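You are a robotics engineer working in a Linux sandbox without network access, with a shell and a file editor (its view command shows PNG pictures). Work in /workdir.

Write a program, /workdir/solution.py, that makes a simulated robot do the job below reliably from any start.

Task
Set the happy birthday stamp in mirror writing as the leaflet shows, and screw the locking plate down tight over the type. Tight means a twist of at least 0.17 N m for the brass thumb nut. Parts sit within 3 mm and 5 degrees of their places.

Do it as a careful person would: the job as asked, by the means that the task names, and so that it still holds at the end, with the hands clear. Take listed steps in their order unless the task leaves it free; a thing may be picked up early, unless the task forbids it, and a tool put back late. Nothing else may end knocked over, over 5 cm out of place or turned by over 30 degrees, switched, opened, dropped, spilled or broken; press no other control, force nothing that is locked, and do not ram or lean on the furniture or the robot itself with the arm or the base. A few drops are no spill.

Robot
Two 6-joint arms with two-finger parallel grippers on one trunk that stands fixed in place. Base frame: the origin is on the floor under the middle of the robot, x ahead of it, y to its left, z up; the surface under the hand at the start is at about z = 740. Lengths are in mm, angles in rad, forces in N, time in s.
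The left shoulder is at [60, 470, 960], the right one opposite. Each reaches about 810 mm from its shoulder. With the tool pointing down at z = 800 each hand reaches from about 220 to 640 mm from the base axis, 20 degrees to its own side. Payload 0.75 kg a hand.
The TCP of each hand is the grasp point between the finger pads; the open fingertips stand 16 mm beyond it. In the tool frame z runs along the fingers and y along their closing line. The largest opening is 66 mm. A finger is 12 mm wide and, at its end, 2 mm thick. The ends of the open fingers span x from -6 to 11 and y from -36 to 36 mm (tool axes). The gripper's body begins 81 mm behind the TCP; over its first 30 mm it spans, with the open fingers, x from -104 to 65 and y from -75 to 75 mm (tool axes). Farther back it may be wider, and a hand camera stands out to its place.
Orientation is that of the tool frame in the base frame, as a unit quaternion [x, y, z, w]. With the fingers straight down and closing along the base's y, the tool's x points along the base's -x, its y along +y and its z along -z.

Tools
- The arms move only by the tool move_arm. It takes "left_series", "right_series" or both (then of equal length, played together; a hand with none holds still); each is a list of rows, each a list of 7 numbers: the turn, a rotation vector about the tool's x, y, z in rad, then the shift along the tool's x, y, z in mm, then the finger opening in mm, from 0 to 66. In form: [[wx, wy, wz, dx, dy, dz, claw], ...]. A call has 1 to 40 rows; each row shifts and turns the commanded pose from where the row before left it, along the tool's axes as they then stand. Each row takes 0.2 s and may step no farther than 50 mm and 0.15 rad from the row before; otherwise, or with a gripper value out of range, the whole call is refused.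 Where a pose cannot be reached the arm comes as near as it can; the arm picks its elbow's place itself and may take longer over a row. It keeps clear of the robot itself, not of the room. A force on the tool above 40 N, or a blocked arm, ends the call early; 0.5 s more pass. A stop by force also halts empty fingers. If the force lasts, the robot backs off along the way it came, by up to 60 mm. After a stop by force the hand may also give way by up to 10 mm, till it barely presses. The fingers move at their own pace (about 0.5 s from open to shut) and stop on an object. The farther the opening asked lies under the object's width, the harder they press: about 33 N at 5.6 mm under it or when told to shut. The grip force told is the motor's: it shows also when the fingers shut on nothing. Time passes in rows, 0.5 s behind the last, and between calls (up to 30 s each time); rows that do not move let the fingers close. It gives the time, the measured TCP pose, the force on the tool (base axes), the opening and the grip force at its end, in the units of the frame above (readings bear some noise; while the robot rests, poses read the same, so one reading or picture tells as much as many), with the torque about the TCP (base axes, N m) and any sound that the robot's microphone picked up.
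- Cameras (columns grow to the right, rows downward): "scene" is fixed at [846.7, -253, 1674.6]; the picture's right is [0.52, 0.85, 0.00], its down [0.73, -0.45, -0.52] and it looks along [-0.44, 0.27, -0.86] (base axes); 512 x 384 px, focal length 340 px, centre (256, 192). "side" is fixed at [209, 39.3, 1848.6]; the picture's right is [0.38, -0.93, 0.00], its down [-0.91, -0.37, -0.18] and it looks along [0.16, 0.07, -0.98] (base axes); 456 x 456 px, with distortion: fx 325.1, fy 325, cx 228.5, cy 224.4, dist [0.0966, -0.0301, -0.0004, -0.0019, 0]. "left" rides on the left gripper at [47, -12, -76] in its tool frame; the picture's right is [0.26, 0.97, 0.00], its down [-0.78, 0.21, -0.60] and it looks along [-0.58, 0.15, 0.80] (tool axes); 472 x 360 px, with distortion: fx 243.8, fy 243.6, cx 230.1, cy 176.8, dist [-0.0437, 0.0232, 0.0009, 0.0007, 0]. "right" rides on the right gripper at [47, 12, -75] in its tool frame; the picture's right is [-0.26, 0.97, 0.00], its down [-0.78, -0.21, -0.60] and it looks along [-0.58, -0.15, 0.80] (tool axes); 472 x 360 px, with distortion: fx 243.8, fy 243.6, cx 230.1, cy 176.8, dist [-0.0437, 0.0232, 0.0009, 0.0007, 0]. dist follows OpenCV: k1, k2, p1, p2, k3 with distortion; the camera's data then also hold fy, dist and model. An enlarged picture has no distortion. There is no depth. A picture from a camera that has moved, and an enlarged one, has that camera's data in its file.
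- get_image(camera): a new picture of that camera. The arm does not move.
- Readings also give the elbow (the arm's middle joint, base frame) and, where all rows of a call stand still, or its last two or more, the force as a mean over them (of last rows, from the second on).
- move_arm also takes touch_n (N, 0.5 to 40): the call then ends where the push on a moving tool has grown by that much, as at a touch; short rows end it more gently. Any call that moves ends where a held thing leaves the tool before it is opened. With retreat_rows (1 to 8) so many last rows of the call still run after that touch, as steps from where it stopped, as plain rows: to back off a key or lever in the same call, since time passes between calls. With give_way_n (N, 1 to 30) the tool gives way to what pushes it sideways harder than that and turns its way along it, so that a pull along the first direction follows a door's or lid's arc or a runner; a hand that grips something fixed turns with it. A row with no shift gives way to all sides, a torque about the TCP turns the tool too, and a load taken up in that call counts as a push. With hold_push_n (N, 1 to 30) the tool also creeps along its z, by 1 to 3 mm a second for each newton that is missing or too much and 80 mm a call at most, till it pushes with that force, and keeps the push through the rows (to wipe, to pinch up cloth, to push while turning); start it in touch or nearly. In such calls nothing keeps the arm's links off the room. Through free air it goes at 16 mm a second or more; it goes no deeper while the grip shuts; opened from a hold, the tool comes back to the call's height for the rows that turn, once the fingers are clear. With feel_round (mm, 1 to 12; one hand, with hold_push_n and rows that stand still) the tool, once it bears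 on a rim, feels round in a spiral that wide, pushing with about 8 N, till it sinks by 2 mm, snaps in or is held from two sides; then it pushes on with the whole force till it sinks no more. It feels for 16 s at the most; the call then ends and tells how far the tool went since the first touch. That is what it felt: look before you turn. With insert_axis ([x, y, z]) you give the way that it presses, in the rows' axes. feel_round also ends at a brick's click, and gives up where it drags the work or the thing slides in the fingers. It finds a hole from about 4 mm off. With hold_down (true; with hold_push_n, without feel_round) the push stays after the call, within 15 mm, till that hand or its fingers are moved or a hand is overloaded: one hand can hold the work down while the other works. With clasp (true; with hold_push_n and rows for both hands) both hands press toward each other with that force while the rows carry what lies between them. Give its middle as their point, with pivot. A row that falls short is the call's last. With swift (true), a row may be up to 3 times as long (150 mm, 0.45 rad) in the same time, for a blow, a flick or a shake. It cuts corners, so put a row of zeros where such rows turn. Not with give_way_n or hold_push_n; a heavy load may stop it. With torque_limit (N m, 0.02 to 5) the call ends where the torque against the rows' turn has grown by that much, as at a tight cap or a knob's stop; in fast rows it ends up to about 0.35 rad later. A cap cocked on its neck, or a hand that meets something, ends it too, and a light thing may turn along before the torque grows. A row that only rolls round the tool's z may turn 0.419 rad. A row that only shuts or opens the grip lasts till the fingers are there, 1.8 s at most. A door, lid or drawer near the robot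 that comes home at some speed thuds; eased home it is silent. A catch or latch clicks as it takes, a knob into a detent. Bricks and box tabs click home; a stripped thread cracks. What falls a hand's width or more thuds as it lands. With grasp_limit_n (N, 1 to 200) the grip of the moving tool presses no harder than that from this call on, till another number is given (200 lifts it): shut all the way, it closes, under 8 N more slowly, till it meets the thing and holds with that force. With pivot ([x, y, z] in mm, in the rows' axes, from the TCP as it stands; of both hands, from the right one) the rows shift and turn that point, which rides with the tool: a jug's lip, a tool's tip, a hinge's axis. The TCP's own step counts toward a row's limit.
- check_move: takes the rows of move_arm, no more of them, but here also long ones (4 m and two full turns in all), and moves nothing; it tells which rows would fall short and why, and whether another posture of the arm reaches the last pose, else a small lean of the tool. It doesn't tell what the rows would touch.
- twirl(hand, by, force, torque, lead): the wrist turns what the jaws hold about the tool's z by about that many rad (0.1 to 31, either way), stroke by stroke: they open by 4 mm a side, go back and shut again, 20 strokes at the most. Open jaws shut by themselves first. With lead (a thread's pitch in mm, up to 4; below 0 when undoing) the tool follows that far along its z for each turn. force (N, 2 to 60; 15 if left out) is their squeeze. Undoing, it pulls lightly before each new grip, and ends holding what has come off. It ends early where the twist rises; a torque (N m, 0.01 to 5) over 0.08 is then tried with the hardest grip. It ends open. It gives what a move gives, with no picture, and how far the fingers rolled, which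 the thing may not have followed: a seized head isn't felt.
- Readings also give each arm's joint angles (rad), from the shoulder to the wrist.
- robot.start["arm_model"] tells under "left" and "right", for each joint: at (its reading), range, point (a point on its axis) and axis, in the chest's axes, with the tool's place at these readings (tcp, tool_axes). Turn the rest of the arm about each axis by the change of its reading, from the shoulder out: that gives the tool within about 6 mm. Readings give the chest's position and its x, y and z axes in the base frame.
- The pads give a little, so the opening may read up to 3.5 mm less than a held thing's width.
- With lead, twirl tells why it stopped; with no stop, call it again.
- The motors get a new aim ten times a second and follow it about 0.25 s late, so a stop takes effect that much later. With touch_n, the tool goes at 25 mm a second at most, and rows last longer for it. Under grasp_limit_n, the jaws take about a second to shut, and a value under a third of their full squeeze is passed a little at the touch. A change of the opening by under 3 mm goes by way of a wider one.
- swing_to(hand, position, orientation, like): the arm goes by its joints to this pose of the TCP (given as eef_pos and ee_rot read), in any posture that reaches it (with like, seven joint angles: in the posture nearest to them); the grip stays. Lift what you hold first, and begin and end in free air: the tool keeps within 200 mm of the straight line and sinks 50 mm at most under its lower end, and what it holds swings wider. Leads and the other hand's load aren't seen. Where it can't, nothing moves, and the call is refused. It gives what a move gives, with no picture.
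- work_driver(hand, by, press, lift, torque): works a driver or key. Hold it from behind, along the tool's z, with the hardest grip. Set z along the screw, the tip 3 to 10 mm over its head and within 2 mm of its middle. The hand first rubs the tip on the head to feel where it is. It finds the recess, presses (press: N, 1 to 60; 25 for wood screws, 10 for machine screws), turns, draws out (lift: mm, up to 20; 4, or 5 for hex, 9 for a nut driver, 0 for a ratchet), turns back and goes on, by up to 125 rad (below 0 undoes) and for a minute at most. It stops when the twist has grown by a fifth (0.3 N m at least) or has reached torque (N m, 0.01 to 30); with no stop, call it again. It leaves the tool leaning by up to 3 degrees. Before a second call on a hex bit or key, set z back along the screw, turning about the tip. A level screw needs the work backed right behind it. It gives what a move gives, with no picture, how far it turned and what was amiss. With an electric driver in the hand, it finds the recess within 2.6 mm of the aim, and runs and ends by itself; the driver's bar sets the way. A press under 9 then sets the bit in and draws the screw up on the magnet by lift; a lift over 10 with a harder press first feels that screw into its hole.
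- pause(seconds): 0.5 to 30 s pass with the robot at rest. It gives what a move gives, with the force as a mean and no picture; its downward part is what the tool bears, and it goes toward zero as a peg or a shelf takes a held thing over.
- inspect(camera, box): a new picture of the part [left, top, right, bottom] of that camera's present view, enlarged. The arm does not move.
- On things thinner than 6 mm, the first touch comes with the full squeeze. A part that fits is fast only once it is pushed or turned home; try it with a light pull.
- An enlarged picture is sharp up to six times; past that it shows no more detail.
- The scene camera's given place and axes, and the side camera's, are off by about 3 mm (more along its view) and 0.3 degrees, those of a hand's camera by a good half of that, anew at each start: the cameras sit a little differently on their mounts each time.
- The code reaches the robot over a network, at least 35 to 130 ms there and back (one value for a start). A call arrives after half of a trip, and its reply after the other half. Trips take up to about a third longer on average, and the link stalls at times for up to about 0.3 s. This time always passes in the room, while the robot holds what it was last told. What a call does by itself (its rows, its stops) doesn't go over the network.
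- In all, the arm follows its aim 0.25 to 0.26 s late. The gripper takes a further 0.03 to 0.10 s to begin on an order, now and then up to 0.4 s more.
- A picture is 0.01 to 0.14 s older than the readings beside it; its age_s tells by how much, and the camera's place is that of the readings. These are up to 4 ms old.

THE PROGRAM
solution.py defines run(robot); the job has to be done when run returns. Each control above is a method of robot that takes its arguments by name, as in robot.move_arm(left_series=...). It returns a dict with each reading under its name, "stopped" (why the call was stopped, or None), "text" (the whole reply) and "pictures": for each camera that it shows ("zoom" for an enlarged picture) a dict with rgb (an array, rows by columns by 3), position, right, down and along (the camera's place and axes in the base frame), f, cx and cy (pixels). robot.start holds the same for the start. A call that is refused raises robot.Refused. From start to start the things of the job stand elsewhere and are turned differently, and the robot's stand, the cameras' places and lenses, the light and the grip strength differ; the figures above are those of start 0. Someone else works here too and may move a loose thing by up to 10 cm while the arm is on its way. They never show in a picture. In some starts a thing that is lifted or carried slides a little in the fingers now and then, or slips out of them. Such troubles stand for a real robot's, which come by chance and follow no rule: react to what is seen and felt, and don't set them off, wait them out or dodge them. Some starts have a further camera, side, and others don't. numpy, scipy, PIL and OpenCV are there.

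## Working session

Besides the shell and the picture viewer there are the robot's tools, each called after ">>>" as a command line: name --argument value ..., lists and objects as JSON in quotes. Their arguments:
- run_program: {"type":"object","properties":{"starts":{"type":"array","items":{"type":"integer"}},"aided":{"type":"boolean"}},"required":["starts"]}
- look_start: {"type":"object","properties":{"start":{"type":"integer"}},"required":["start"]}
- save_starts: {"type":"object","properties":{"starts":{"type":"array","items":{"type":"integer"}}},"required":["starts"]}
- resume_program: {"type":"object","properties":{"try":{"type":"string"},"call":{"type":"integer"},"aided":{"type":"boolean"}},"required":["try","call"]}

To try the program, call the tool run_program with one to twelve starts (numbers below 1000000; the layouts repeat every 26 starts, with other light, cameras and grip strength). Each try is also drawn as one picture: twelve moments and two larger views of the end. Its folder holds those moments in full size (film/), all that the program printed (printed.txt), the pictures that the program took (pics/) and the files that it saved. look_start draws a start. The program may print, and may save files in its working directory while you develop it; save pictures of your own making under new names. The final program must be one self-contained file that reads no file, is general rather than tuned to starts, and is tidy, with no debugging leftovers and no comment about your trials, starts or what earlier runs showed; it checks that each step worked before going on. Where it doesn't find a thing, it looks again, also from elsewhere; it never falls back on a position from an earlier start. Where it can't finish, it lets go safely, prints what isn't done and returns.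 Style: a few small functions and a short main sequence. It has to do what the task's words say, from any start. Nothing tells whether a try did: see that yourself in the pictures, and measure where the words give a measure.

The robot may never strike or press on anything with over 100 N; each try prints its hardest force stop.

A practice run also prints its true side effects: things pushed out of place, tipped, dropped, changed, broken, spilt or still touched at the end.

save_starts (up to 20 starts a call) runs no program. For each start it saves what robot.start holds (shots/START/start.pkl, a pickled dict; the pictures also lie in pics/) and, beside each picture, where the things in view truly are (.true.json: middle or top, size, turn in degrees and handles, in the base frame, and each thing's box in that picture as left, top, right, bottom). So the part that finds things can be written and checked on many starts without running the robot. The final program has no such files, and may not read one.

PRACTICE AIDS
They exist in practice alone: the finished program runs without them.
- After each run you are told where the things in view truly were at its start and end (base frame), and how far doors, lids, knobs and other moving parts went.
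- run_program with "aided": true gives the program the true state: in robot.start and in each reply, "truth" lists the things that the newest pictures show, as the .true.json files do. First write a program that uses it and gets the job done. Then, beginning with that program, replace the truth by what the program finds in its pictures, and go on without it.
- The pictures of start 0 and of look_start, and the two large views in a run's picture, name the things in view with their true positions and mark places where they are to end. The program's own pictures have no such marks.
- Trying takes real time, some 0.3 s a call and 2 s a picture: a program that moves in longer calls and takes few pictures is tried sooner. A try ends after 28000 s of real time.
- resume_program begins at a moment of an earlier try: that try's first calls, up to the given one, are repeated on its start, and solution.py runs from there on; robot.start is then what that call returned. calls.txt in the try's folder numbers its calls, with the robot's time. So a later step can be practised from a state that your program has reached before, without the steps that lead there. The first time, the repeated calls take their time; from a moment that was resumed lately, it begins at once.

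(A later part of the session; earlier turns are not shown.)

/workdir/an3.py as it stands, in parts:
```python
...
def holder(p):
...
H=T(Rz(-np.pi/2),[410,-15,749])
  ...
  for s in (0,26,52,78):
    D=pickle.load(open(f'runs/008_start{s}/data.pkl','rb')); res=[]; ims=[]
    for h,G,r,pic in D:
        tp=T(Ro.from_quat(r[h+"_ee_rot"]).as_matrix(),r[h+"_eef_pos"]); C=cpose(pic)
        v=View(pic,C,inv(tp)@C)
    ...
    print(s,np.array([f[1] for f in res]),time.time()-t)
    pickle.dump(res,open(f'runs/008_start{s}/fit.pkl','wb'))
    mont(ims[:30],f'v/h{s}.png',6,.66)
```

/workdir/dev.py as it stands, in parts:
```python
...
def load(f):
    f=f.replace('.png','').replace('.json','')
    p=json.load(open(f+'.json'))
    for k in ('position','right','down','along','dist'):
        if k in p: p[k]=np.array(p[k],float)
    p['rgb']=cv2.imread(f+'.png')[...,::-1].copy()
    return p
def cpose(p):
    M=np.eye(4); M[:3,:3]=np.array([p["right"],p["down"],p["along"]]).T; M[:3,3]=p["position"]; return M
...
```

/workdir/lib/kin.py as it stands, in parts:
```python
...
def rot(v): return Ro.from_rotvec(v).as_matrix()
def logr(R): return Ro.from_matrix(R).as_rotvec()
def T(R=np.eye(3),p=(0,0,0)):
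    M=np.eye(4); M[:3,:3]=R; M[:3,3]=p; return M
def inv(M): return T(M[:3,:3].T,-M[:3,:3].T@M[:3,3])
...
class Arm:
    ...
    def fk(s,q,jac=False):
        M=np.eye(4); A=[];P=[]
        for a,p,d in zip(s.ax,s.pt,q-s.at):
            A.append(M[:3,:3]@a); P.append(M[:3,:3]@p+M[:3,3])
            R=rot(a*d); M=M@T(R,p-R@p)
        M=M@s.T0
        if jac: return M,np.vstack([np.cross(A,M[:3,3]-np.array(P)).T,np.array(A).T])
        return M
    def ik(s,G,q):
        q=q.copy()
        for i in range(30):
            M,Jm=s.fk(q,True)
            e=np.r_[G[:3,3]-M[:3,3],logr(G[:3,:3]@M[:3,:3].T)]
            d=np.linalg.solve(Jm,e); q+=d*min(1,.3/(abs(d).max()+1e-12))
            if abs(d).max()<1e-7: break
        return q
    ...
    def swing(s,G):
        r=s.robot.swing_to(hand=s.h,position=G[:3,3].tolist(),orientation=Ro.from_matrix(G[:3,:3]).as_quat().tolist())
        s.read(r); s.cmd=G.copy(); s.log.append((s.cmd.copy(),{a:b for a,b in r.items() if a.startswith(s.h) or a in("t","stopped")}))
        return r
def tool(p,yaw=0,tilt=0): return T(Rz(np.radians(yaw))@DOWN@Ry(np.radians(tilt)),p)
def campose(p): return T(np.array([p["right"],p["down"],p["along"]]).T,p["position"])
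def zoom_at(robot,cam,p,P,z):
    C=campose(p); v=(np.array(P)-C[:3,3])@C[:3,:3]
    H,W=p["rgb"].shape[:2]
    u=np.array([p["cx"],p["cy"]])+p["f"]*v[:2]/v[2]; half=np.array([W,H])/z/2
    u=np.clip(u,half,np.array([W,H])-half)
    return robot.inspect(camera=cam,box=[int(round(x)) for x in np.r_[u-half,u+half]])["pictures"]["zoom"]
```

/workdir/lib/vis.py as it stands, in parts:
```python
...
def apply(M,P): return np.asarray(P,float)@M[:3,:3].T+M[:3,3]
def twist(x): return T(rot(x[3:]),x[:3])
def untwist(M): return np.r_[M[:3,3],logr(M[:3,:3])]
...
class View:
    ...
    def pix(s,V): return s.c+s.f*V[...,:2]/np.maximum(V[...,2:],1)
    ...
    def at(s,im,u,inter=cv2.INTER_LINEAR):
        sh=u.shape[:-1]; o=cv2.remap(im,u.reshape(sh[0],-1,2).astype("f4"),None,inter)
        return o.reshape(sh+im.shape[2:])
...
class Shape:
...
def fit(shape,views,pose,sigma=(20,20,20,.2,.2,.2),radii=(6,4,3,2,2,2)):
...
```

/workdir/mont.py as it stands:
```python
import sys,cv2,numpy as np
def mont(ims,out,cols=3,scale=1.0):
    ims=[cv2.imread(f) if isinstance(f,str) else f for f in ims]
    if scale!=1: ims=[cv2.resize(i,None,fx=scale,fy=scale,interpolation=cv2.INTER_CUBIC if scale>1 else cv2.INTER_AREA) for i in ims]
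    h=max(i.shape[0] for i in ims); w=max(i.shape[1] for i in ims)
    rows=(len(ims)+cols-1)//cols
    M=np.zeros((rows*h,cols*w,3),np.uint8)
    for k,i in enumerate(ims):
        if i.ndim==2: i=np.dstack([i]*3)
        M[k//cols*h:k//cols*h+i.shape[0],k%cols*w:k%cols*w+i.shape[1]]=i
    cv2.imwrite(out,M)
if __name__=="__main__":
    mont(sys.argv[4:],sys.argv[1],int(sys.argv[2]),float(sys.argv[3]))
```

View /workdir/v/h0.png

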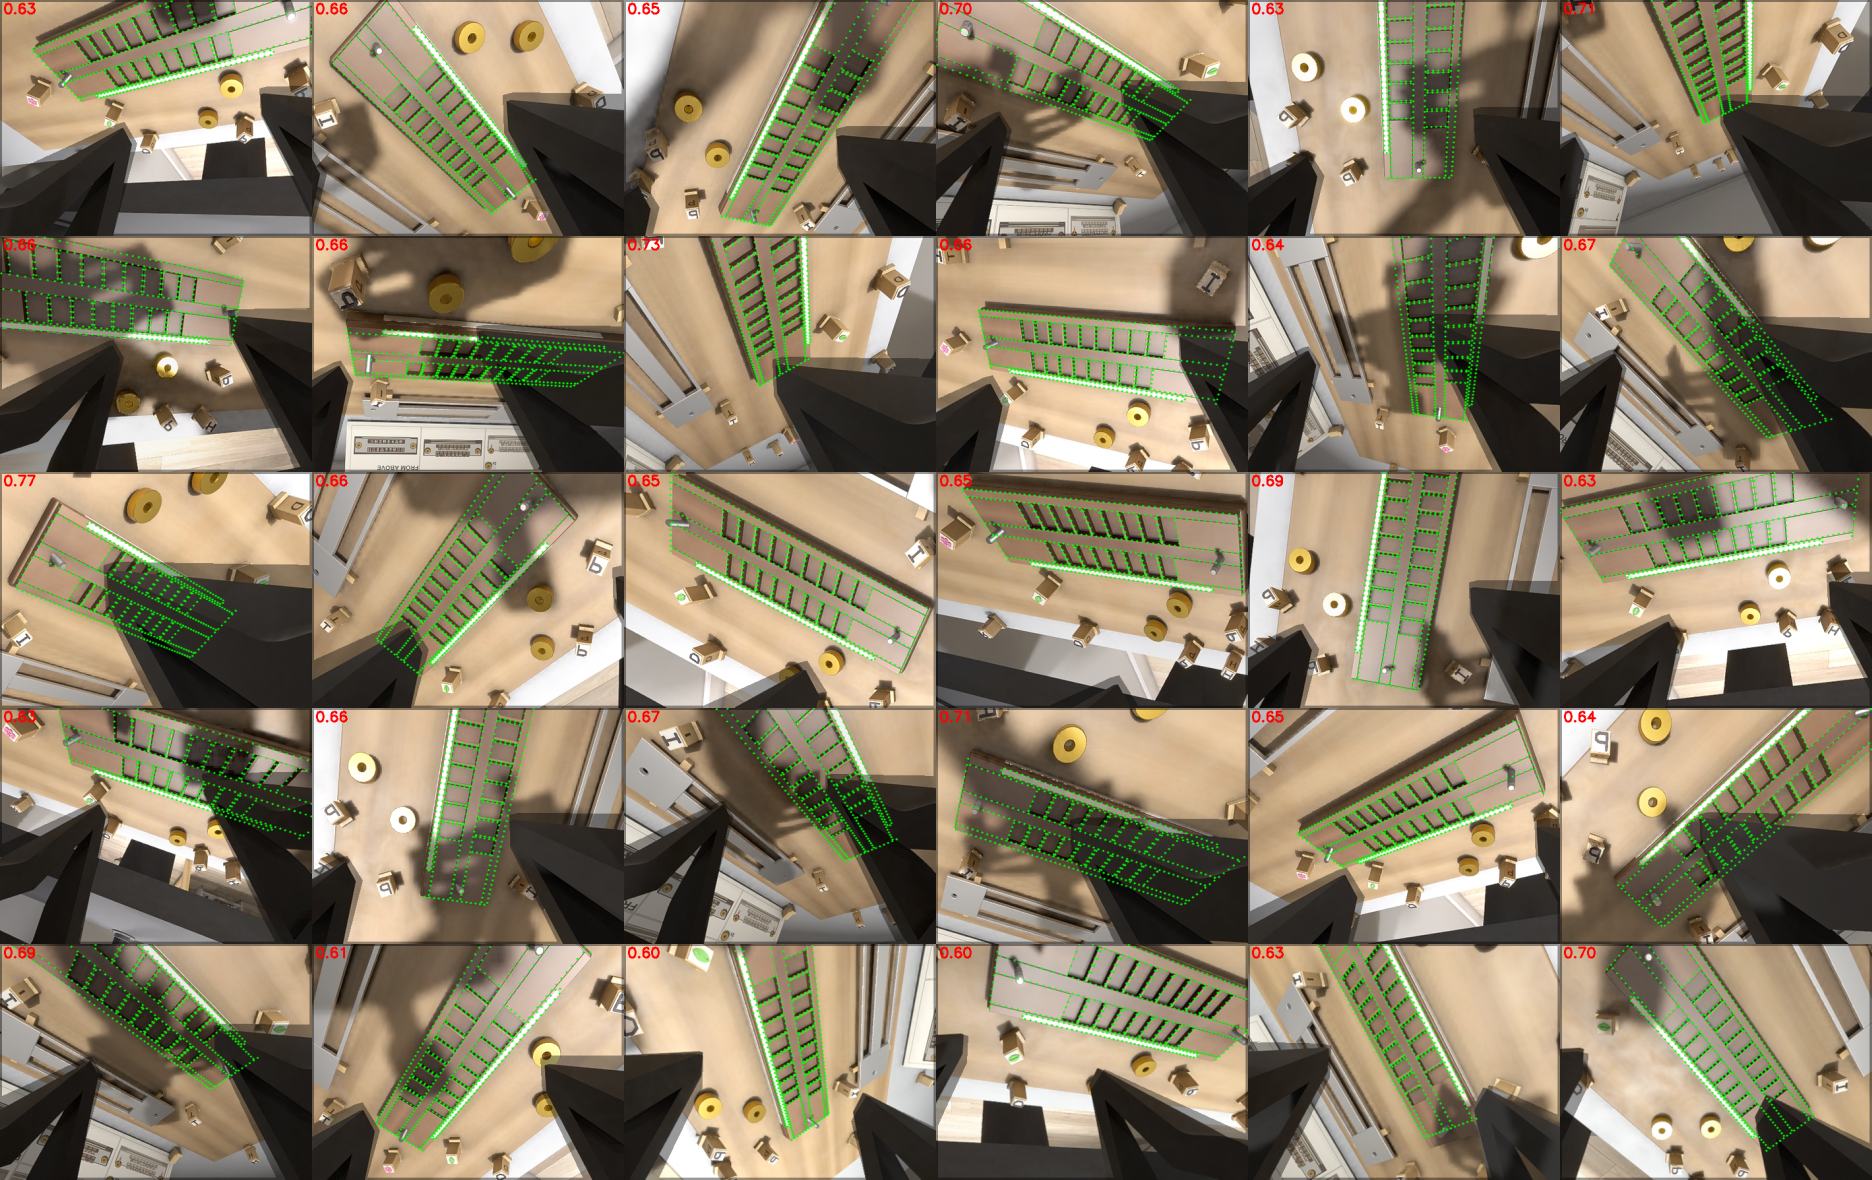

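```bash
cd /workdir; cat > an4.py <<'E'
from an3 import *
acc={};
def samp(v,pose,P):
    V=apply(inv(v.pose)@pose,P.reshape(-1,3)).reshape(P.shape); u=v.pix(V)
    return v.at(np.log(v.rgb.astype('f4')+12),u),v.at(v.open,u,cv2.INTER_NEAREST)*(v.f/V[...,2])**3,inv(inv(v.pose)@pose)[:3,3]
X,Y=np.meshgrid(np.arange(-135,135,.15),np.arange(42,-42,-.15))
Xs,Zs=np.meshgrid(np.arange(-135,135,.15),np.arange(40,-5,-.15))
for s in (26,52):
    D=pickle.load(open(f'runs/008_start{s}/data.pkl','rb')); F=pickle.load(open(f'runs/008_start{s}/fit.pkl','rb'))
    for (h,G,r,pic),f in zip(D,F):
        tp=T(Ro.from_quat(r[h+"_ee_rot"]).as_matrix(),r[h+"_eef_pos"]); C=cpose(pic); v=View(pic,C,inv(tp)@C)
        eye=(inv(f[0])@C)[:3,3]
        for name,P,ok in(('top',np.dstack([X,Y,X*0+18]),True),('front',np.dstack([Xs,Xs*0-36,Zs]),eye[1]<-100),('mid',np.dstack([Xs,Xs*0,Zs]),abs(eye[1])>60)):
            if ok:
                im,w,_=samp(v,f[0],P); a=acc.setdefault(name,[0,0]); a[0]+=im*w[...,None]; a[1]+=w[...,None]
ims=[]
for k,(a,w) in acc.items():
    im=a/(w+1e-9); ims.append(np.clip((im-3.2)*110,0,255).astype('u1')[...,::-1].copy())
    for x in range(-130,131,10): cv2.putText(ims[-1],'|%d'%x,(int((x+135)/.15)-1,10),0,.35,(0,255,0))
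    for y in range(-40,41,2 ): 
        yy=int(((42 if k=='top' else 40)-y)/.15); cv2.putText(ims[-1],'-%d'%y,(0,yy+3),0,.35,(0,255,0)); cv2.line(ims[-1],(890,yy),(900,yy),(0,255,0))
cv2.imwrite('v/a.png',np.vstack(ims))
E
python3 an4.py
```

```text
(no output)
```

View /workdir/v/a.png

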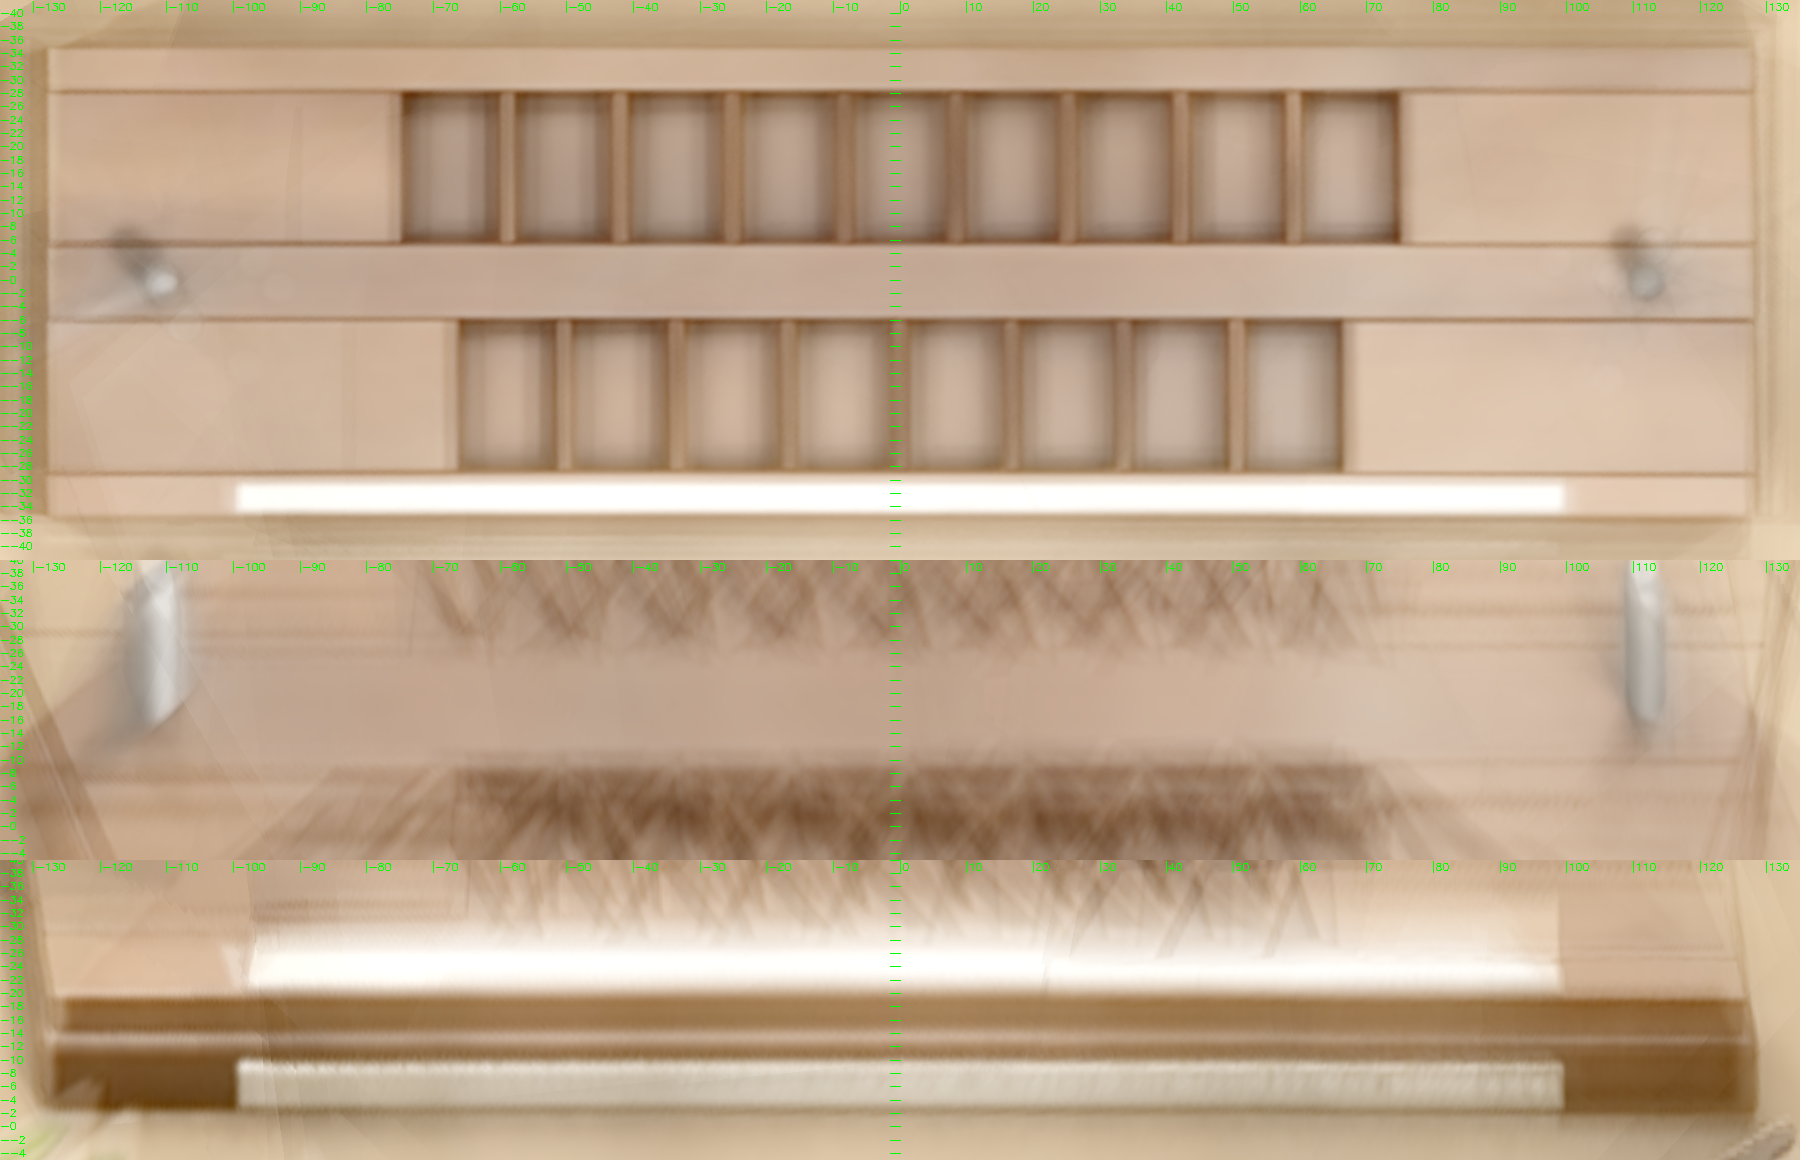

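```bash
cd /workdir; cat > an5.py <<'E'
from an3 import *
from scipy.optimize import least_squares
p1=np.array([16.8,14.8,5.6,28.4,128,35,16,100,30.5,34.5,.2])
S=Shape(holder(p1),[[(-128,-35,0),(128,35,15.9)]],4)
out={}
for s in (0,26,52,78):
    D=pickle.load(open(f'runs/008_start{s}/data.pkl','rb')); F=pickle.load(open(f'runs/008_start{s}/fit.pkl','rb'))
    for (h,G,r,pic),f in zip(D,F):
        tp=T(Ro.from_quat(r[h+"_ee_rot"]).as_matrix(),r[h+"_eef_pos"]); C=cpose(pic); v=View(pic,C,inv(tp)@C)
        g=fit(S,[v],f[0]@T(p=[0,0,2]),radii=(3,2,2,2))
        out.setdefault((s,h),[]).append(dict(q=np.array(r[h+"_joint angles"])[J],tp=tp,C=C,obj=g[0],H=g[2],score=g[1],G=G,F=r[h+'_contact_force']))
pickle.dump(out,open('cal.pkl','wb'))
E
python3 an5.py; cat > an6.py <<'E'
from an3 import *
out=pickle.load(open('cal.pkl','rb'))
st=pickle.load(open('shots/0/start.pkl','rb'))
for (s,h),L in out.items():
    A=Arm(None,h,st); rows=[]
    for d in L:
        Ct=H@inv(d['obj'])@d['C']; Tt=Ct@inv(d['C'])@d['tp']
        M,Jm=A.fk(d['q'],True)
        e=np.r_[Tt[:3,3]-d['tp'][:3,3],logr(Tt[:3,:3]@d['tp'][:3,:3].T)]
        dq=A.ik(Tt,d['q'])-A.ik(d['tp'],d['q'])
        rows.append(np.r_[d['q'],e[:3],np.degrees(e[3:]),dq*1e3,d['score']*100])
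    rows=np.array(rows)
    if s==0: print(np.array2string(rows[:14],precision=1,suppress_small=True))
    print(s,h,'mean',rows[:,6:].mean(0).round(1),'\n     std',rows[:,6:].std(0).round(1))
E
python3 an6.py
```

```text
[[  0.7   0.7   1.1   0.3   1.4  -2.4   2.3   0.5  -0.9   3.    1.9  -0.  -23.8   5.9   5.   62.1  -7.2 -40.8  64.1]
 [  0.7   0.5   1.1   0.2   1.5  -0.4  -3.2   3.3   0.9   2.    1.4   0.3  -7.1  -2.9   6.6  40.8  -3.5 -18.6  68. ]
 [  1.2   0.8   0.7  -0.3   1.6   2.1  -1.   -1.9 -10.9   0.4   2.7   1.2 -15.9  -9.8  46.9  46.8 -35.  -26.7  64.4]
 [  0.8   0.6   1.4   0.2   1.   -0.1  -0.1   1.3  -0.5   1.3   0.9  -0.8  -7.4   0.8   4.7  30.7  -8.6  -7.   70.1]
 [  0.8   0.5   1.3   0.1   1.2   2.1  -0.9  -0.9  -1.4   2.8   1.6  -0.  -21.3 -12.8  33.6  62.4 -31.2 -41.4  58.5]
 [  0.6   0.6   1.4   0.6   0.9  -1.1   5.1  -0.3   1.7   2.4   0.3  -0.8 -17.8   3.9   2.9  55.2  -7.9 -36.6  72.9]
 [  1.1   0.8   1.1  -0.5   1.3  -2.3   1.3  -9.6  -5.9   2.5   3.5  -0.6 -35.6 -34.5  61.9  69.  -56.9 -26.5  60.7]
 [  1.1   0.4   1.9  -0.6   0.7   1.1   0.8  -5.2  -7.1  -0.2   1.9  -1.7 -16.2  11.2  -0.9  41.8   1.8 -15.9  65.9]
 [  0.5   0.6   1.1   0.5   1.3  -1.    3.2   1.3   2.5   2.7   0.5   0.2 -16.4   7.3  -6.2  50.8   0.9 -32.9  72.5]
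 [  0.7   0.5   1.2   0.2   1.1  -2.8   4.    5.1   2.6   1.3   1.2   0.6  -9.5  25.6 -47.7  35.3  29.2 -19.5  64.3]
 [  1.    0.7   1.2  -0.4   1.1  -0.5   1.3  -5.4  -8.3   0.9   3.   -0.4 -25.3   4.6   6.6  60.4  -7.3 -36.8  64. ]
 [  1.    0.9   0.7  -0.4   1.6   0.1  -4.1  -3.   -9.8   0.5   1.6   0.2  -5.7 -17.3  59.9  28.4 -38.2   1.3  66.8]
 [  0.5   0.2   1.7   0.2   1.2  -0.3  -2.1  -0.5  -2.4   3.6   0.5  -0.5 -27.  -14.   39.8  70.8 -35.3 -53.6  72.7]
 [  0.8   0.2   1.7  -0.1   1.   -1.7   1.5   1.9   1.7   0.4   2.2  -0.1 -15.3  17.4 -34.8  42.8  36.5 -28.8  65.2]]
0 right mean [  0.6   0.4  -2.    1.8   1.6   0.  -15.5   3.8   3.7  48.1  -6.1 -26.3  65.4] 
     std [ 2.6  3.5  4.3  1.   0.8  0.7  7.8 16.1 33.4 12.2 25.7 14.6  3.9]
[[   1.2    0.3    1.8   -0.7    0.7   -0.3   -4.4   -4.     0.7    1.7   -1.1   -4.8   10.2   -4.1    7.3   -9.   -17.4  -72.1   61.8]
 [   0.7    0.6    1.3    0.2    1.3   -2.4    0.7   -5.5    3.3   -1.5   -1.3   -5.1    6.7    0.9  -13.7    1.4   -3.2  -85.9   58.8]
 [   1.     0.3    1.9   -0.1    0.4    1.9   -4.2   12.3    0.8    0.7   -2.5   -4.7  -11.6  -41.7   68.1   18.9  -47.1 -116.7   63.6]
 [   1.     0.6    1.1   -0.1    1.5   -1.5   -3.3   -9.     4.2    0.3   -0.6   -5.4   17.9   11.3  -32.2   -7.5    9.4  -77.8   68. ]
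 [   0.6    0.6    1.5    0.6    1.    -2.4    1.9   -1.2    4.4   -1.3   -3.8   -4.2    2.6  -16.    12.9    0.6  -25.6  -94.5   57.6]
 [   1.2    0.5    1.5   -0.4    1.    -0.    -3.2   -4.    -0.1    0.9   -0.4   -5.3    8.    -3.9    8.6   -3.7  -23.   -79.6   62.9]
 [   0.8    0.9    0.8    0.3    1.5    2.7    4.7   -5.5    0.3   -1.6    1.6   -5.2  -13.3   78.6 -143.2   40.3   88.9  -84.3   61.5]
 [   0.8    0.1    2.2    0.5    0.4    0.7   -2.1   -1.1    2.5    0.6   -3.3   -4.    11.1  -11.1    9.7  -11.4  -18.1  -69.6   58. ]
 [   0.9    0.6    1.     0.     1.6   -0.8    1.2   -8.6    5.1   -0.     0.2   -5.7    6.9   41.4  -90.1    2.6   51.3  -90.8   62.8]
 [   1.     0.5    1.3   -0.1    1.1   -1.5    0.4   -7.6    5.1    0.6   -0.5   -5.5    3.4   17.2  -46.8   12.    26.8 -101.4   63.6]
 [   0.9    0.3    1.7    0.1    0.7   -0.8   -1.3   -3.     2.    -0.2   -2.8   -4.6    8.6   -8.2   11.9   -6.4  -28.6  -78.4   61.9]
 [   1.     0.4    1.5    0.1    0.8    0.4   -3.1   -4.6    1.     0.3   -3.    -4.4   14.7   -1.8    4.6  -19.8  -21.5  -62.9   58.4]
 [   1.3    0.8    1.    -0.5    1.4    1.7   -6.2   -2.3   -0.7    1.2    0.7   -5.4    9.6  -16.8   31.     5.3  -30.2  -80.1   61. ]
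 [   1.     1.     0.7    0.     1.3   -2.4   -3.2   -4.4    4.    -0.8   -1.8   -5.6   10.   -26.2   40.1   -4.4  -41.6  -89.1   59.4]]
0 left mean [ -1.8  -2.5   2.3  -0.3  -1.6  -4.9   4.7  -7.6   5.7   4.2 -15.8 -89.2  61.2] 
     std [ 2.8  6.   2.2  1.   1.5  0.6 14.  25.9 47.5 20.8 32.6 22.8  3.5]
26 right mean [  0.9   0.9   1.4   1.7   1.9   0.1 -16.2   8.3 -17.5  50.5  12.3 -28.   65.9] 
     std [ 4.2  3.4  4.3  1.   1.5  0.7 15.6 23.1 46.3 24.5 35.1 23.3  2.6]
26 left mean [ -2.1  -5.6  -2.   -0.   -1.7  -5.   10.5   4.2   2.1  -2.5 -21.  -84.4  65.7] 
     std [ 2.2  2.3  2.   1.2  1.3  0.5  7.  16.  28.6 12.3 24.1 14.   2.6]
52 right mean [  0.2   1.    0.3   1.8   1.7   0.2 -15.5   4.6  -6.8  51.    4.6 -30.9  67.1] 
     std [ 2.4  3.2  4.6  1.   1.1  0.7  8.2 15.3 33.5 15.  25.7 16.1  2.7]
52 left mean [ -1.6  -2.8  -0.7   0.   -1.5  -4.9   5.9  -4.2  12.4  -2.  -23.6 -81.9  63.3] 
     std [ 3.1  3.7  1.8  1.1  1.5  0.6 11.2 23.6 42.8 15.8 31.1 18.3  2.9]
78 right mean [ -0.1   0.3   3.8   1.8   1.7   0.1 -15.8   0.7 -12.8  50.6  12.8 -29.1  59.4] 
     std [ 2.9  5.5  4.   1.   1.2  0.7  9.3 22.2 43.  15.4 25.8 18.   2.6]
78 left mean [ -0.4  -4.7  -1.9  -0.   -1.6  -4.9   6.3   4.3   1.9  -2.1 -22.4 -85.   64.4] 
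     std [ 2.6  2.7  2.2  1.   1.4  0.5  8.9 15.8 28.8 13.7 23.7 15.1  2.8]
```

```bash
cd /workdir; cat > an7.py <<'E'
from an3 import *
from scipy.optimize import least_squares
out=pickle.load(open('cal.pkl','rb'))
def torque(A,q):
    # gravity lever arms of unit masses at elbow, wrist, hand
    M=np.eye(4);ax=[];P=[]
    for a,p,d in zip(A.ax,A.pt,q-A.at):
        ax.append(M[:3,:3]@a);P.append(M[:3,:3]@p+M[:3,3]); R=rot(a*d); M=M@T(R,p-R@p)
    M=M@A.T0
    pts=[((P[1]+P[2])/2,.8,1),((P[2]+P[4])/2,.9,2),(apply(M,[-8,0,-110]),.9,5)]
    return np.array([sum(m*9.8e-3*np.cross(p-P[j],[0,0,-1])@ax[j] for p,m,k in pts if k>=j) for j in range(6)])
for (s,h),L in out.items():
    st=pickle.load(open(f'shots/0/start.pkl','rb')); A=Arm(None,h,st)
    for d in L:
        d['qp']=A.ik(d['tp'],d['q']); d['tau']=torque(A,d['qp']); d['Lw']=np.linalg.cholesky(np.linalg.inv(np.linalg.inv(d['H'])*4+np.diag([.15]*3+[.0005]*3)**2)).T
        d['X']=inv(d['tp'])@d['C']; d['co']=inv(d['C'])@d['obj']; d['lag']=A.ik(d['G'],d['q'])-d['qp']
    def errs(x,mode):
        o=[]
        for d in L:
            q=d['qp']+x[:6]
            if 'g' in mode: q=q+x[18:24]*d['tau']
            if 'b' in mode: q=q+x[24:30]*np.tanh(d['tau']/.1)
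            if 'l' in mode: q=q+x[30:36]*d['lag']
            if 's' in mode: q=q+x[36:42]*(d['qp']-[.8,.6,1.3,0,1.2,0])
            C=A.fk(q)@twist(x[6:12])@d['X']
            o.append(untwist(inv(C@d['co'])@H@twist(x[12:18])))
        return np.array(o)
    sig=np.r_[[.1]*6,[1.5]*3,[.003]*3,[.5]*3,[.01,.01,.01],[.02]*6,[.02]*6,[1]*6,[.03]*6]
    for mode in ('','g','gb','gl','gs'):
        r=least_squares(lambda z:np.r_[np.concatenate([d['Lw']@e for d,e in zip(L,errs(z*sig,mode))]),z],np.zeros(42),loss='soft_l1',max_nfev=8)
        x=r.x*sig; e=errs(x,mode)
        print(s,h,'%3s'%mode,'cost %4.0f'%r.cost,e[:,:3].std(0),np.degrees(e[:,3:].std(0)),'off',(x[:6]*1e3).round(),'cam',x[6:9].round(1),*([(x[18:24]*1e3).round(1)] if 'g' in mode else[]),*([(x[24:30]*1e3).round(1)] if 'b' in mode else[]),*([x[30:36].round(2)] if 'l' in mode else[]),*([(x[36:42]*1e3).round()] if 's' in mode else[]))
    if s==26 and h=='left':break
E
time python3 an7.py
```

```text
0 right     cost  251 [1.26 0.92 1.56] [0.57 0.67 0.2 ] off [-20.   8.  -3.  58.  -0. -33.] cam [ 0.1 -0.   0. ]
0 right   g cost  222 [1.11 0.82 1.49] [0.59 0.69 0.19] off [-22.   7.  -1.  59.  -0. -38.] cam [ 0.1 -0.   0. ] [ 0.   0.5 -0.6 -1.   0.2  0. ]
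0 right  gb cost  349 [1.31 0.96 1.77] [0.55 0.68 0.23] off [-18.   4.  -2.  52.   1. -28.] cam [ 0. -0.  0.] [ 0.   0.9 -0.7 -0.4  0.   0. ] [ 0.   0.2 -0.1 -1.4  0.2  0.1]
0 right  gl cost  213 [1.1  0.87 1.57] [0.59 0.69 0.18] off [-22.   5.  -2.  60.   2. -37.] cam [ 0.1 -0.   0. ] [ 0.   0.5 -0.8 -0.6 -0.   0. ] [ 0.   -0.05 -0.    0.02  0.02  0.  ]
0 right  gs cost  412 [1.81 1.16 2.28] [0.55 0.69 0.29] off [-13.   3.  -3.  46.   2. -20.] cam [ 0. -0.  0.] [-0.   0.7 -0.8 -0.4 -0.   0. ] [-2.  0.  1.  1.  0.  2.]
0 left     cost  710 [5.1  1.85 2.08] [0.97 0.55 0.31] off [ 12.   1.  -6.  -2. -11. -69.] cam [ 0. -0. -0.]
0 left   g cost  969 [5.32 2.2  2.3 ] [1.08 0.62 0.38] off [ 13.   2.  -3.  -4.  -8. -54.] cam [-0. -0. -0.] [-0.  -0.3 -0.6  0.3 -0.1 -0. ]
0 left  gb cost  959 [5.32 2.03 2.15] [1.06 0.63 0.37] off [ 12.   2.  -4.  -2.  -8. -54.] cam [-0.  0. -0.] [ 0.  -0.2 -0.7  0.3 -0.1  0. ] [-0.   0.1 -0.1  0.9 -0.3  0. ]
0 left  gl cost  967 [5.34 2.17 2.3 ] [1.07 0.62 0.38] off [ 13.   2.  -3.  -4.  -8. -54.] cam [ 0. -0. -0.] [ 0.  -0.3 -0.7  0.3 -0.1 -0. ] [-0.    0.02 -0.03 -0.01  0.01  0.  ]
0 left  gs cost  959 [5.25 2.17 2.33] [1.07 0.63 0.41] off [ 13.   2.  -3.  -4.  -8. -53.] cam [-0. -0. -0.] [ 0.  -0.2 -0.6  0.3 -0.1 -0. ] [ 0. -0.  1. -1. -0.  1.]
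26 right     cost  325 [1.24 1.21 1.42] [1.2  0.72 0.19] off [-21.  -2.   2.  62.  -1. -36.] cam [-0.1 -0.1 -0. ]
26 right   g cost  272 [1.29 1.14 1.47] [1.19 0.74 0.19] off [-24.   1.   2.  62.   2. -41.] cam [-0.1 -0.2  0. ] [ 0.  -0.1 -0.5 -0.9 -0.2  0. ]
26 right  gb cost  294 [1.32 1.08 1.56] [1.19 0.76 0.21] off [-25.   3.   5.  63.  -3. -40.] cam [-0.1 -0.2 -0. ] [-0.  -0.4 -0.3 -0.5 -0.1  0. ] [-0.   0.1  0.2 -2.1 -0.8  0.3]
26 right  gl cost  283 [1.28 1.14 1.46] [1.19 0.74 0.19] off [-25.   2.   3.  62.   2. -40.] cam [-0.  -0.2  0. ] [-0.  -0.4 -0.6 -0.9 -0.3  0. ] [ 0.02  0.03 -0.04 -0.01 -0.01  0.03]
26 right  gs cost  287 [1.27 1.22 1.55] [1.21 0.74 0.17] off [-24.   1.   3.  63.   1. -41.] cam [-0.1 -0.2 -0. ] [ 0.  -0.1 -0.5 -0.7 -0.2  0. ] [-1.  1.  2.  1.  0.  1.]
26 left     cost  520 [1.69 2.23 2.94] [0.56 0.65 0.33] off [ 15.   8.  -1.  -7. -20. -74.] cam [-0.  -0.1 -0. ]
26 left   g cost  430 [1.58 1.94 2.21] [0.47 0.62 0.28] off [ 11.   3.  -3.  -0. -20. -80.] cam [-0.  -0.1 -0. ] [ 0.   0.4  0.2  0.8 -0.1  0. ]
26 left  gb cost 1093 [3.24 3.55 5.71] [0.73 0.88 0.52] off [ 27.   6.  -4. -27. -24. -63.] cam [-0.  -0.1 -0. ] [-0.   0.5 -0.1  0.8 -0.1  0. ] [ 0.   0.2 -0.1  1.6  0.2  0.1]
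26 left  gl cost  550 [2.24 2.15 1.96] [0.43 0.72 0.32] off [   0.    0.    0.   21.  -21. -106.] cam [-0.1 -0.3 -0. ] [-0.   0.4  0.1  1.1 -0.6 -0. ] [ 0.1  -0.11 -0.01 -0.09  0.    0.03]
26 left  gs cost  757 [2.28 2.93 4.27] [0.68 0.74 0.48] off [ 19.   4.  -4. -17. -19. -65.] cam [-0.  -0.1 -0. ] [-0.   0.6  0.1  0.7 -0.1  0. ] [ 1. -1.  1. -3. -0.  2.]
real	1m47.992s
user	1m59.133s
sys	0m0.134s
```

```bash
cd /workdir; cat > an7.py <<'E'
from an3 import *
out=pickle.load(open('cal.pkl','rb'))
def torque(A,q):
    M=np.eye(4);ax=[];P=[]
    for a,p,d in zip(A.ax,A.pt,q-A.at):
        ax.append(M[:3,:3]@a);P.append(M[:3,:3]@p+M[:3,3]); R=rot(a*d); M=M@T(R,p-R@p)
    M=M@A.T0
    pts=[((P[1]+P[2])/2,.8,1),((P[2]+P[4])/2,.9,2),(apply(M,[-8,0,-110]),.9,5)]
    return np.array([sum(m*9.8e-3*np.cross(p-P[j],[0,0,-1])@ax[j] for p,m,k in pts if k>=j) for j in range(6)])
def adj(M):
    R,p=M[:3,:3],M[:3,3]; return np.block([[R,np.cross(np.eye(3),p)@R],[np.zeros((3,3)),R]])
for (s,h),L in out.items():
    st=pickle.load(open(f'shots/0/start.pkl','rb')); A=Arm(None,h,st)
    for d in L:
        d['qp']=A.ik(d['tp'],d['q']); d['tau']=torque(A,d['qp']); d['W']=np.linalg.inv(np.linalg.inv(d['H'])*4+np.diag([.15]*3+[.0005]*3)**2)
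        d['X']=inv(d['tp'])@d['C']; d['co']=inv(d['C'])@d['obj']; d['lag']=A.ik(d['G'],d['q'])-d['qp']
    sig=np.r_[[.1]*6,[1.5]*3,[.003]*3,[.5]*3,[.01,.01,.01],[.02]*6,[.02]*6,[1]*6,[.03]*6]
    for mode in ('','g','gb','gl','gs'):
        x=np.zeros(42)
        for it in range(10):
            N=np.diag(1/sig**2); b=-N@x; E=[]; cost=0
            for d in L:
                B=np.zeros((6,42)); B[:,:6]=np.eye(6)
                for m,i,v in(('g',18,d['tau']),('b',24,np.tanh(d['tau']/.1)),('l',30,d['lag']),('s',36,d['qp']-[.8,.6,1.3,0,1.2,0])):
                    if m in mode: B[:,i:i+6]=np.diag(v)
                M,Jm=A.fk(d['qp']+B@x,True)
                O=M@twist(x[6:12])@d['X']@d['co']
                e=untwist(inv(H@twist(x[12:18]))@O); E.append(e)
                Jx=adj(inv(O)@T(p=M[:3,3]))@Jm@B; Jx[:,6:12]=adj(inv(O)@M); Jx[:,12:18]=-np.eye(6)
                c=e@d['W']@e; w=1/(1+c/12) if it>2 else 1; cost+=np.log(1+c/12)*12
                N+=w*Jx.T@d['W']@Jx; b-=w*Jx.T@d['W']@e
            x+=np.linalg.solve(N,b)
        e=np.array(E); md=lambda a:1.48*np.median(abs(a),0)
        print(s,h,'%3s'%mode,'cost %4.0f'%cost,md(e[:,:3]),np.degrees(md(e[:,3:])),'off',(x[:6]*1e3).round(),'cam',x[6:9].round(1),*([(x[18:24]*1e3).round(1)] if 'g' in mode else[]),*([(x[24:30]*1e3).round(1)] if 'b' in mode else[]),*([x[30:36].round(2)] if 'l' in mode else[]),*([(x[36:42]*1e3).round()] if 's' in mode else[]))
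    if s==52 and h=='left':break
E
time python3 an7.py
```

```text
0 right     cost  234 [0.64 0.58 1.69] [0.52 0.53 0.23] off [-23.   4.  -3.  60.   2. -37.] cam [1.  0.7 2.4]
0 right   g cost  231 [0.73 0.48 1.69] [0.54 0.55 0.22] off [-23.   5.  -4.  60.   2. -36.] cam [1.1 0.7 2. ] [ 0.  -0.1  0.6 -0.9 -4.4  5.7]
0 right  gb cost  231 [0.74 0.5  1.66] [0.56 0.57 0.21] off [-23.   5.  -3.  60.   2. -35.] cam [1.1 0.7 2. ] [ 0.  -0.1  0.5  0.1 -3.5  0.3] [ 0.   0.2 -0.1 -0.3 -0.2  3.7]
0 right  gl cost  216 [0.42 0.48 1.35] [0.56 0.49 0.27] off [-23.   6.   2.  60.   1. -35.] cam [1.1 0.7 2.2] [ 0.  -0.4 -0.3 -2.4 -5.   5.6] [ 0.02  0.03 -0.08 -0.03 -0.04 -0.05]
0 right  gs cost  228 [0.66 0.44 1.69] [0.51 0.51 0.23] off [-23.  12.  -5.  61.   0. -35.] cam [1.1 0.7 2. ] [ 0.  -1.   1.3  2.4 -3.1  5.4] [-2.  3. -1.  1.  1. -0.]
0 left     cost  481 [0.99 0.61 0.94] [0.45 0.64 0.31] off [   5.    7.   -6.    8.  -13. -100.] cam [ 0.4  0.8 -3.6]
0 left   g cost  459 [0.93 0.59 1.13] [0.52 0.54 0.3 ] off [  5.  11.  -4.   8. -10. -94.] cam [ 0.6  0.8 -3.5] [ 0.  -0.5 -1.   5.3 -6.3  2. ]
0 left  gb cost  449 [0.8  0.65 1.02] [0.53 0.48 0.28] off [  5.   7.  -3.   9. -11. -94.] cam [ 0.5  0.7 -2.7] [ 0.  -0.4 -0.7  3.   2.9  0.3] [ 0.   0.3 -0.1  1.6 -2.1  1.9]
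0 left  gl cost  431 [0.85 0.55 1.22] [0.52 0.56 0.32] off [  4.   8.  -9.   9. -12. -97.] cam [ 0.3  1.1 -2.6] [ 0.  -0.4  1.5  4.2 -5.5  1.5] [ 0.14  0.07  0.07 -0.1  -0.05  0.11]
0 left  gs cost  451 [1.01 0.62 1.23] [0.54 0.53 0.33] off [  6.  14.  -6.   9. -12. -93.] cam [ 0.6  0.6 -4. ] [ 0.  -0.6 -0.7 11.2 -5.9 -0.6] [-3. -1. -0.  4.  0.  0.]
26 right     cost  257 [0.8  0.7  1.97] [0.62 0.68 0.19] off [-22.   2.  -0.  60.   0. -36.] cam [-0.9 -1.5 -0.6]
26 right   g cost  245 [0.85 0.76 1.73] [0.57 0.58 0.18] off [-22.   2.   3.  61.  -0. -35.] cam [-0.7 -1.5  0.2] [ 0.  -0.3 -0.3  6.3 -2.3 11.2]
26 right  gb cost  237 [0.92 0.52 1.76] [0.56 0.65 0.16] off [-22.  -1.   9.  60.   1. -37.] cam [-0.7 -1.6  0.2] [ 0.  -0.  -1.8  1.9 15.4  0.6] [ 0.  -0.   0.3  1.5 -2.8  6.2]
26 right  gl cost  230 [0.63 0.6  1.5 ] [0.55 0.6  0.16] off [-22.   7.   7.  61.  -1. -35.] cam [-0.6 -1.5  0.3] [ 0.  -1.  -0.9  5.9 -3.4 10.4] [ 0.05  0.05 -0.11  0.04 -0.11  0.12]
26 right  gs cost  242 [0.95 0.68 1.74] [0.57 0.52 0.18] off [-22.  12.   1.  61.  -2. -34.] cam [-0.8 -1.5  0.2] [ 0.  -1.6  0.5 11.8 -0.6  9.7] [-1.  7.  1.  3.  2.  0.]
26 left     cost  284 [1.   0.9  2.04] [0.59 0.74 0.2 ] off [  6.   6.  -5.   6. -14. -99.] cam [-0.6 -1.6  1.1]
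26 left   g cost  265 [0.85 0.81 1.68] [0.61 0.74 0.22] off [  6.  12. -16.   7. -13. -97.] cam [-0.4 -1.6  1.5] [  0.   -0.7   2.5   5.4  -2.9 -12.8]
26 left  gb cost  259 [0.67 0.8  1.6 ] [0.65 0.78 0.21] off [  5.  12. -16.   7. -12. -97.] cam [-0.4 -1.6  1.5] [ 0.  -0.8  2.7  7.1  1.4 -0.5] [ 0.   0.5 -0.6 -0.5 -1.5 -4. ]
26 left  gl cost  260 [0.82 0.64 1.57] [0.65 0.67 0.23] off [  6.  10. -12.   6. -13. -97.] cam [-0.5 -1.5  1.4] [  0.   -0.6   1.8   4.8  -3.5 -11.9] [ 0.05 -0.03 -0.03 -0.03 -0.06  0.15]
26 left  gs cost  253 [0.75 0.82 1.83] [0.61 0.67 0.22] off [  6. -16.   8.   6. -13. -97.] cam [-0.4 -1.7  0.7] [ 0.   2.9 -4.1  1.2  3.5 -8. ] [ -2. -20.  -2.  -3.   2.   0.]
52 right     cost  324 [0.89 0.73 1.72] [0.46 0.64 0.25] off [-22.   5.  -3.  60.   1. -38.] cam [0.1 1.4 0.2]
52 right   g cost  322 [0.92 0.67 1.7 ] [0.46 0.63 0.23] off [-22.   1.   3.  60.   1. -37.] cam [0.1 1.4 0.5] [ 0.   0.2 -1.   2.  -0.5  8.6]
52 right  gb cost  318 [0.98 0.51 1.57] [0.47 0.54 0.22] off [-21.   1.   6.  59.   2. -38.] cam [0.2 1.3 0.4] [ 0.   0.3 -2.1  0.7 13.8  0.7] [ 0.   0.   0.2  0.7 -2.3  7.3]
52 right  gl cost  297 [0.75 0.64 1.46] [0.55 0.67 0.25] off [-21.  -0.  11.  59.  -0. -38.] cam [-0.2  1.4  0.9] [ 0.   0.2 -2.6 -2.3 -0.2  8.8] [ 0.03  0.04 -0.05 -0.25  0.04  0.17]
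52 right  gs cost  316 [0.9  0.5  1.44] [0.5  0.53 0.22] off [-21.  17.  -6.  60.   0. -37.] cam [0.1 1.4 0.5] [ 0.  -1.7  1.4  7.3 -2.5  3.2] [ 0. 12.  3.  4.  1.  0.]
52 left     cost  297 [0.59 0.68 1.91] [0.45 0.78 0.2 ] off [  2.   4.  -3.   6. -14. -99.] cam [-2.8 -0.7 -0.2]
52 left   g cost  265 [0.74 0.72 1.31] [0.42 0.7  0.22] off [  2.   8. -18.   7. -14. -98.] cam [-2.7 -0.6  0.9] [ 0.  -0.8  4.3  8.4 -1.3  5.2]
52 left  gb cost  260 [0.71 0.72 1.32] [0.45 0.69 0.21] off [  2.   8. -17.   7. -14. -98.] cam [-2.7 -0.6  0.9] [ 0.  -0.8  4.2 11.2  2.6  0.1] [ 0.   0.3 -0.7 -1.  -1.3  1.5]
52 left  gl cost  247 [0.49 0.62 1.45] [0.4  0.66 0.25] off [  2.  10. -20.   8. -13. -98.] cam [-2.7 -0.5  0.4] [ 0.  -0.6  4.6  3.4 -0.7 11.6] [ 0.01  0.04  0.1  -0.26  0.12  0.09]
52 left  gs cost  258 [0.61 0.65 1.53] [0.49 0.67 0.26] off [  2.  -7.   3.   7. -14. -99.] cam [-2.7 -0.5  1. ] [ 0.   0.7 -0.3 -0.9  2.1  5.2] [ 2. -8. -3. -6. -0.  1.]
real	0m14.290s
user	0m13.807s
sys	0m0.181s
```

```bash
cd /workdir
cat > main.py <<'E'
OFF={"right":np.array([-22,4,-2,60,1,-37])/1e3,"left":np.array([5,6,-5,7,-14,-99])/1e3}
B=[("leaf",345,86,749,-137),("flower",418,324,749,56),("h",508,321,749,2),("a",450,377,740,92),("p",339,-137,749,25),("y",323,-293,749,-84),("flower",400,162,749,42),("b",504,-262,749,144),("i",481,-119,749,-117),("r",250,247,740,103),("t",497,137,749,172),("d",284,67,749,171),("nut",350,-72,733,0),("nut",305,-35,733,0)]
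def run(robot):
    rng=np.random.default_rng(1)
    A={h:Arm(robot,h) for h in("right","left")}
    park={"left":tool([250,450,1000]),"right":tool([250,-450,1000])}
    out=[]
    for h,o in (("right","left"),("left","right")):
        a=A[h]; A[o].swing(park[o]); sg=1 if h=="left" else -1
        p0=robot.start["pictures"][h]; X=inv(T(Ro.from_quat(robot.start[h+"_ee_rot"]).as_matrix(),robot.start[h+"_eef_pos"]))@campose(p0)
        for b in B:
            if b[2]*sg<0: continue
            for yaw,tilt in((-70,8),(70,-20),(0,22),(160,-15))[:4 if b[0]!="nut" else 3]:
                P=np.array([b[1],b[2],b[3]+22.])
                G=tool([0,0,0],yaw,tilt); G[:3,3]=P-G[:3,:3]@[12,0,75]
                q=a.ik(G,np.array([np.arctan2(470-abs(b[2]),b[1]-60),.6,1.2,0,1.3,0])); 
                if abs(a.fk(q)-G).max()>.1: continue
                try: a.swing(a.fk(q-OFF[h]))
                except robot.Refused as e: print("refused",str(e)[:80]); continue
                tp=a.fk(a.ik(a.pose,a.q)+OFF[h]); C=tp@X
                zp=zoom_at(robot,h,dict(p0,position=C[:3,3],right=C[:3,0],down=C[:3,1],along=C[:3,2]),P,4.5)
                out.append((h,b,tp,C,zp))
        a.swing(park[h])
    pickle.dump(out,open("data.pkl","wb"))
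E
cat lib/kin.py main.py > solution.py
```

```text
(no output)
```

>>> run_program --starts '[52]'

```text
start 52: the program ran to its end; ended at 145 s after 105 calls; force stops 0; side effects: none; picture: runs/009_start52/film.png
truly, at the start (base frame, mm): greeting stamp holder middle [410.0, -15.0, 768.0], turned -90.0 degrees; leaf type middle [345.0, 86.0, 766.0], turned -137.0 degrees; flower type middle [418.0, 324.0, 766.0], turned 56.0 degrees; letter h type middle [508.0, 321.0, 766.0], turned 2.0 degrees; letter a type middle [450.0, 377.0, 757.0], turned 92.0 degrees; letter p type middle [286.0, -76.0, 766.0], turned 42.0 degrees; letter p type middle [339.0, -137.0, 766.0], turned 25.0 degrees; letter y type middle [323.0, -293.0, 766.0], turned -84.0 degrees; flower type middle [400.0, 162.0, 766.0], turned 42.0 degrees; leaf type middle [628.0, 224.0, 755.0], turned -82.0 degrees; letter b type middle [504.0, -262.0, 766.0], turned 144.0 degrees; letter i type middle [481.0, -119.0, 766.0], turned -117.0 degrees; letter r type middle [250.0, 247.0, 757.0], turned 103.0 degrees; letter t type middle [497.0, 137.0, 766.0], turned 172.0 degrees; letter h type middle [281.0, -127.0, 766.0], turned 63.0 degrees; letter d type middle [284.0, 67.0, 766.0], turned 171.0 degrees
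truly, at the end (base frame, mm): greeting stamp holder middle [410.0, -15.0, 768.0], turned -90.0 degrees; leaf type middle [345.0, 86.0, 766.0], turned -137.0 degrees; flower type middle [418.0, 324.0, 766.0], turned 56.0 degrees; letter h type middle [508.0, 321.0, 766.0], turned 2.0 degrees; letter a type middle [450.0, 377.0, 757.0], turned 92.0 degrees; letter p type middle [286.0, -76.0, 766.0], turned 42.0 degrees; letter p type middle [339.0, -137.0, 766.0], turned 25.0 degrees; letter y type middle [323.0, -293.0, 766.0], turned -84.0 degrees; flower type middle [400.0, 162.0, 766.0], turned 42.0 degrees; leaf type middle [628.0, 224.0, 755.0], turned -82.0 degrees; letter b type middle [504.0, -262.0, 766.0], turned 144.0 degrees; letter i type middle [481.0, -119.0, 766.0], turned -117.0 degrees; letter r type middle [250.0, 247.0, 757.0], turned 103.0 degrees; letter t type middle [497.0, 137.0, 766.0], turned 172.0 degrees; letter h type middle [281.0, -127.0, 766.0], turned 63.0 degrees; letter d type middle [284.0, 67.0, 766.0], turned 171.0 degrees
refused it found no way there; nothing moved
```

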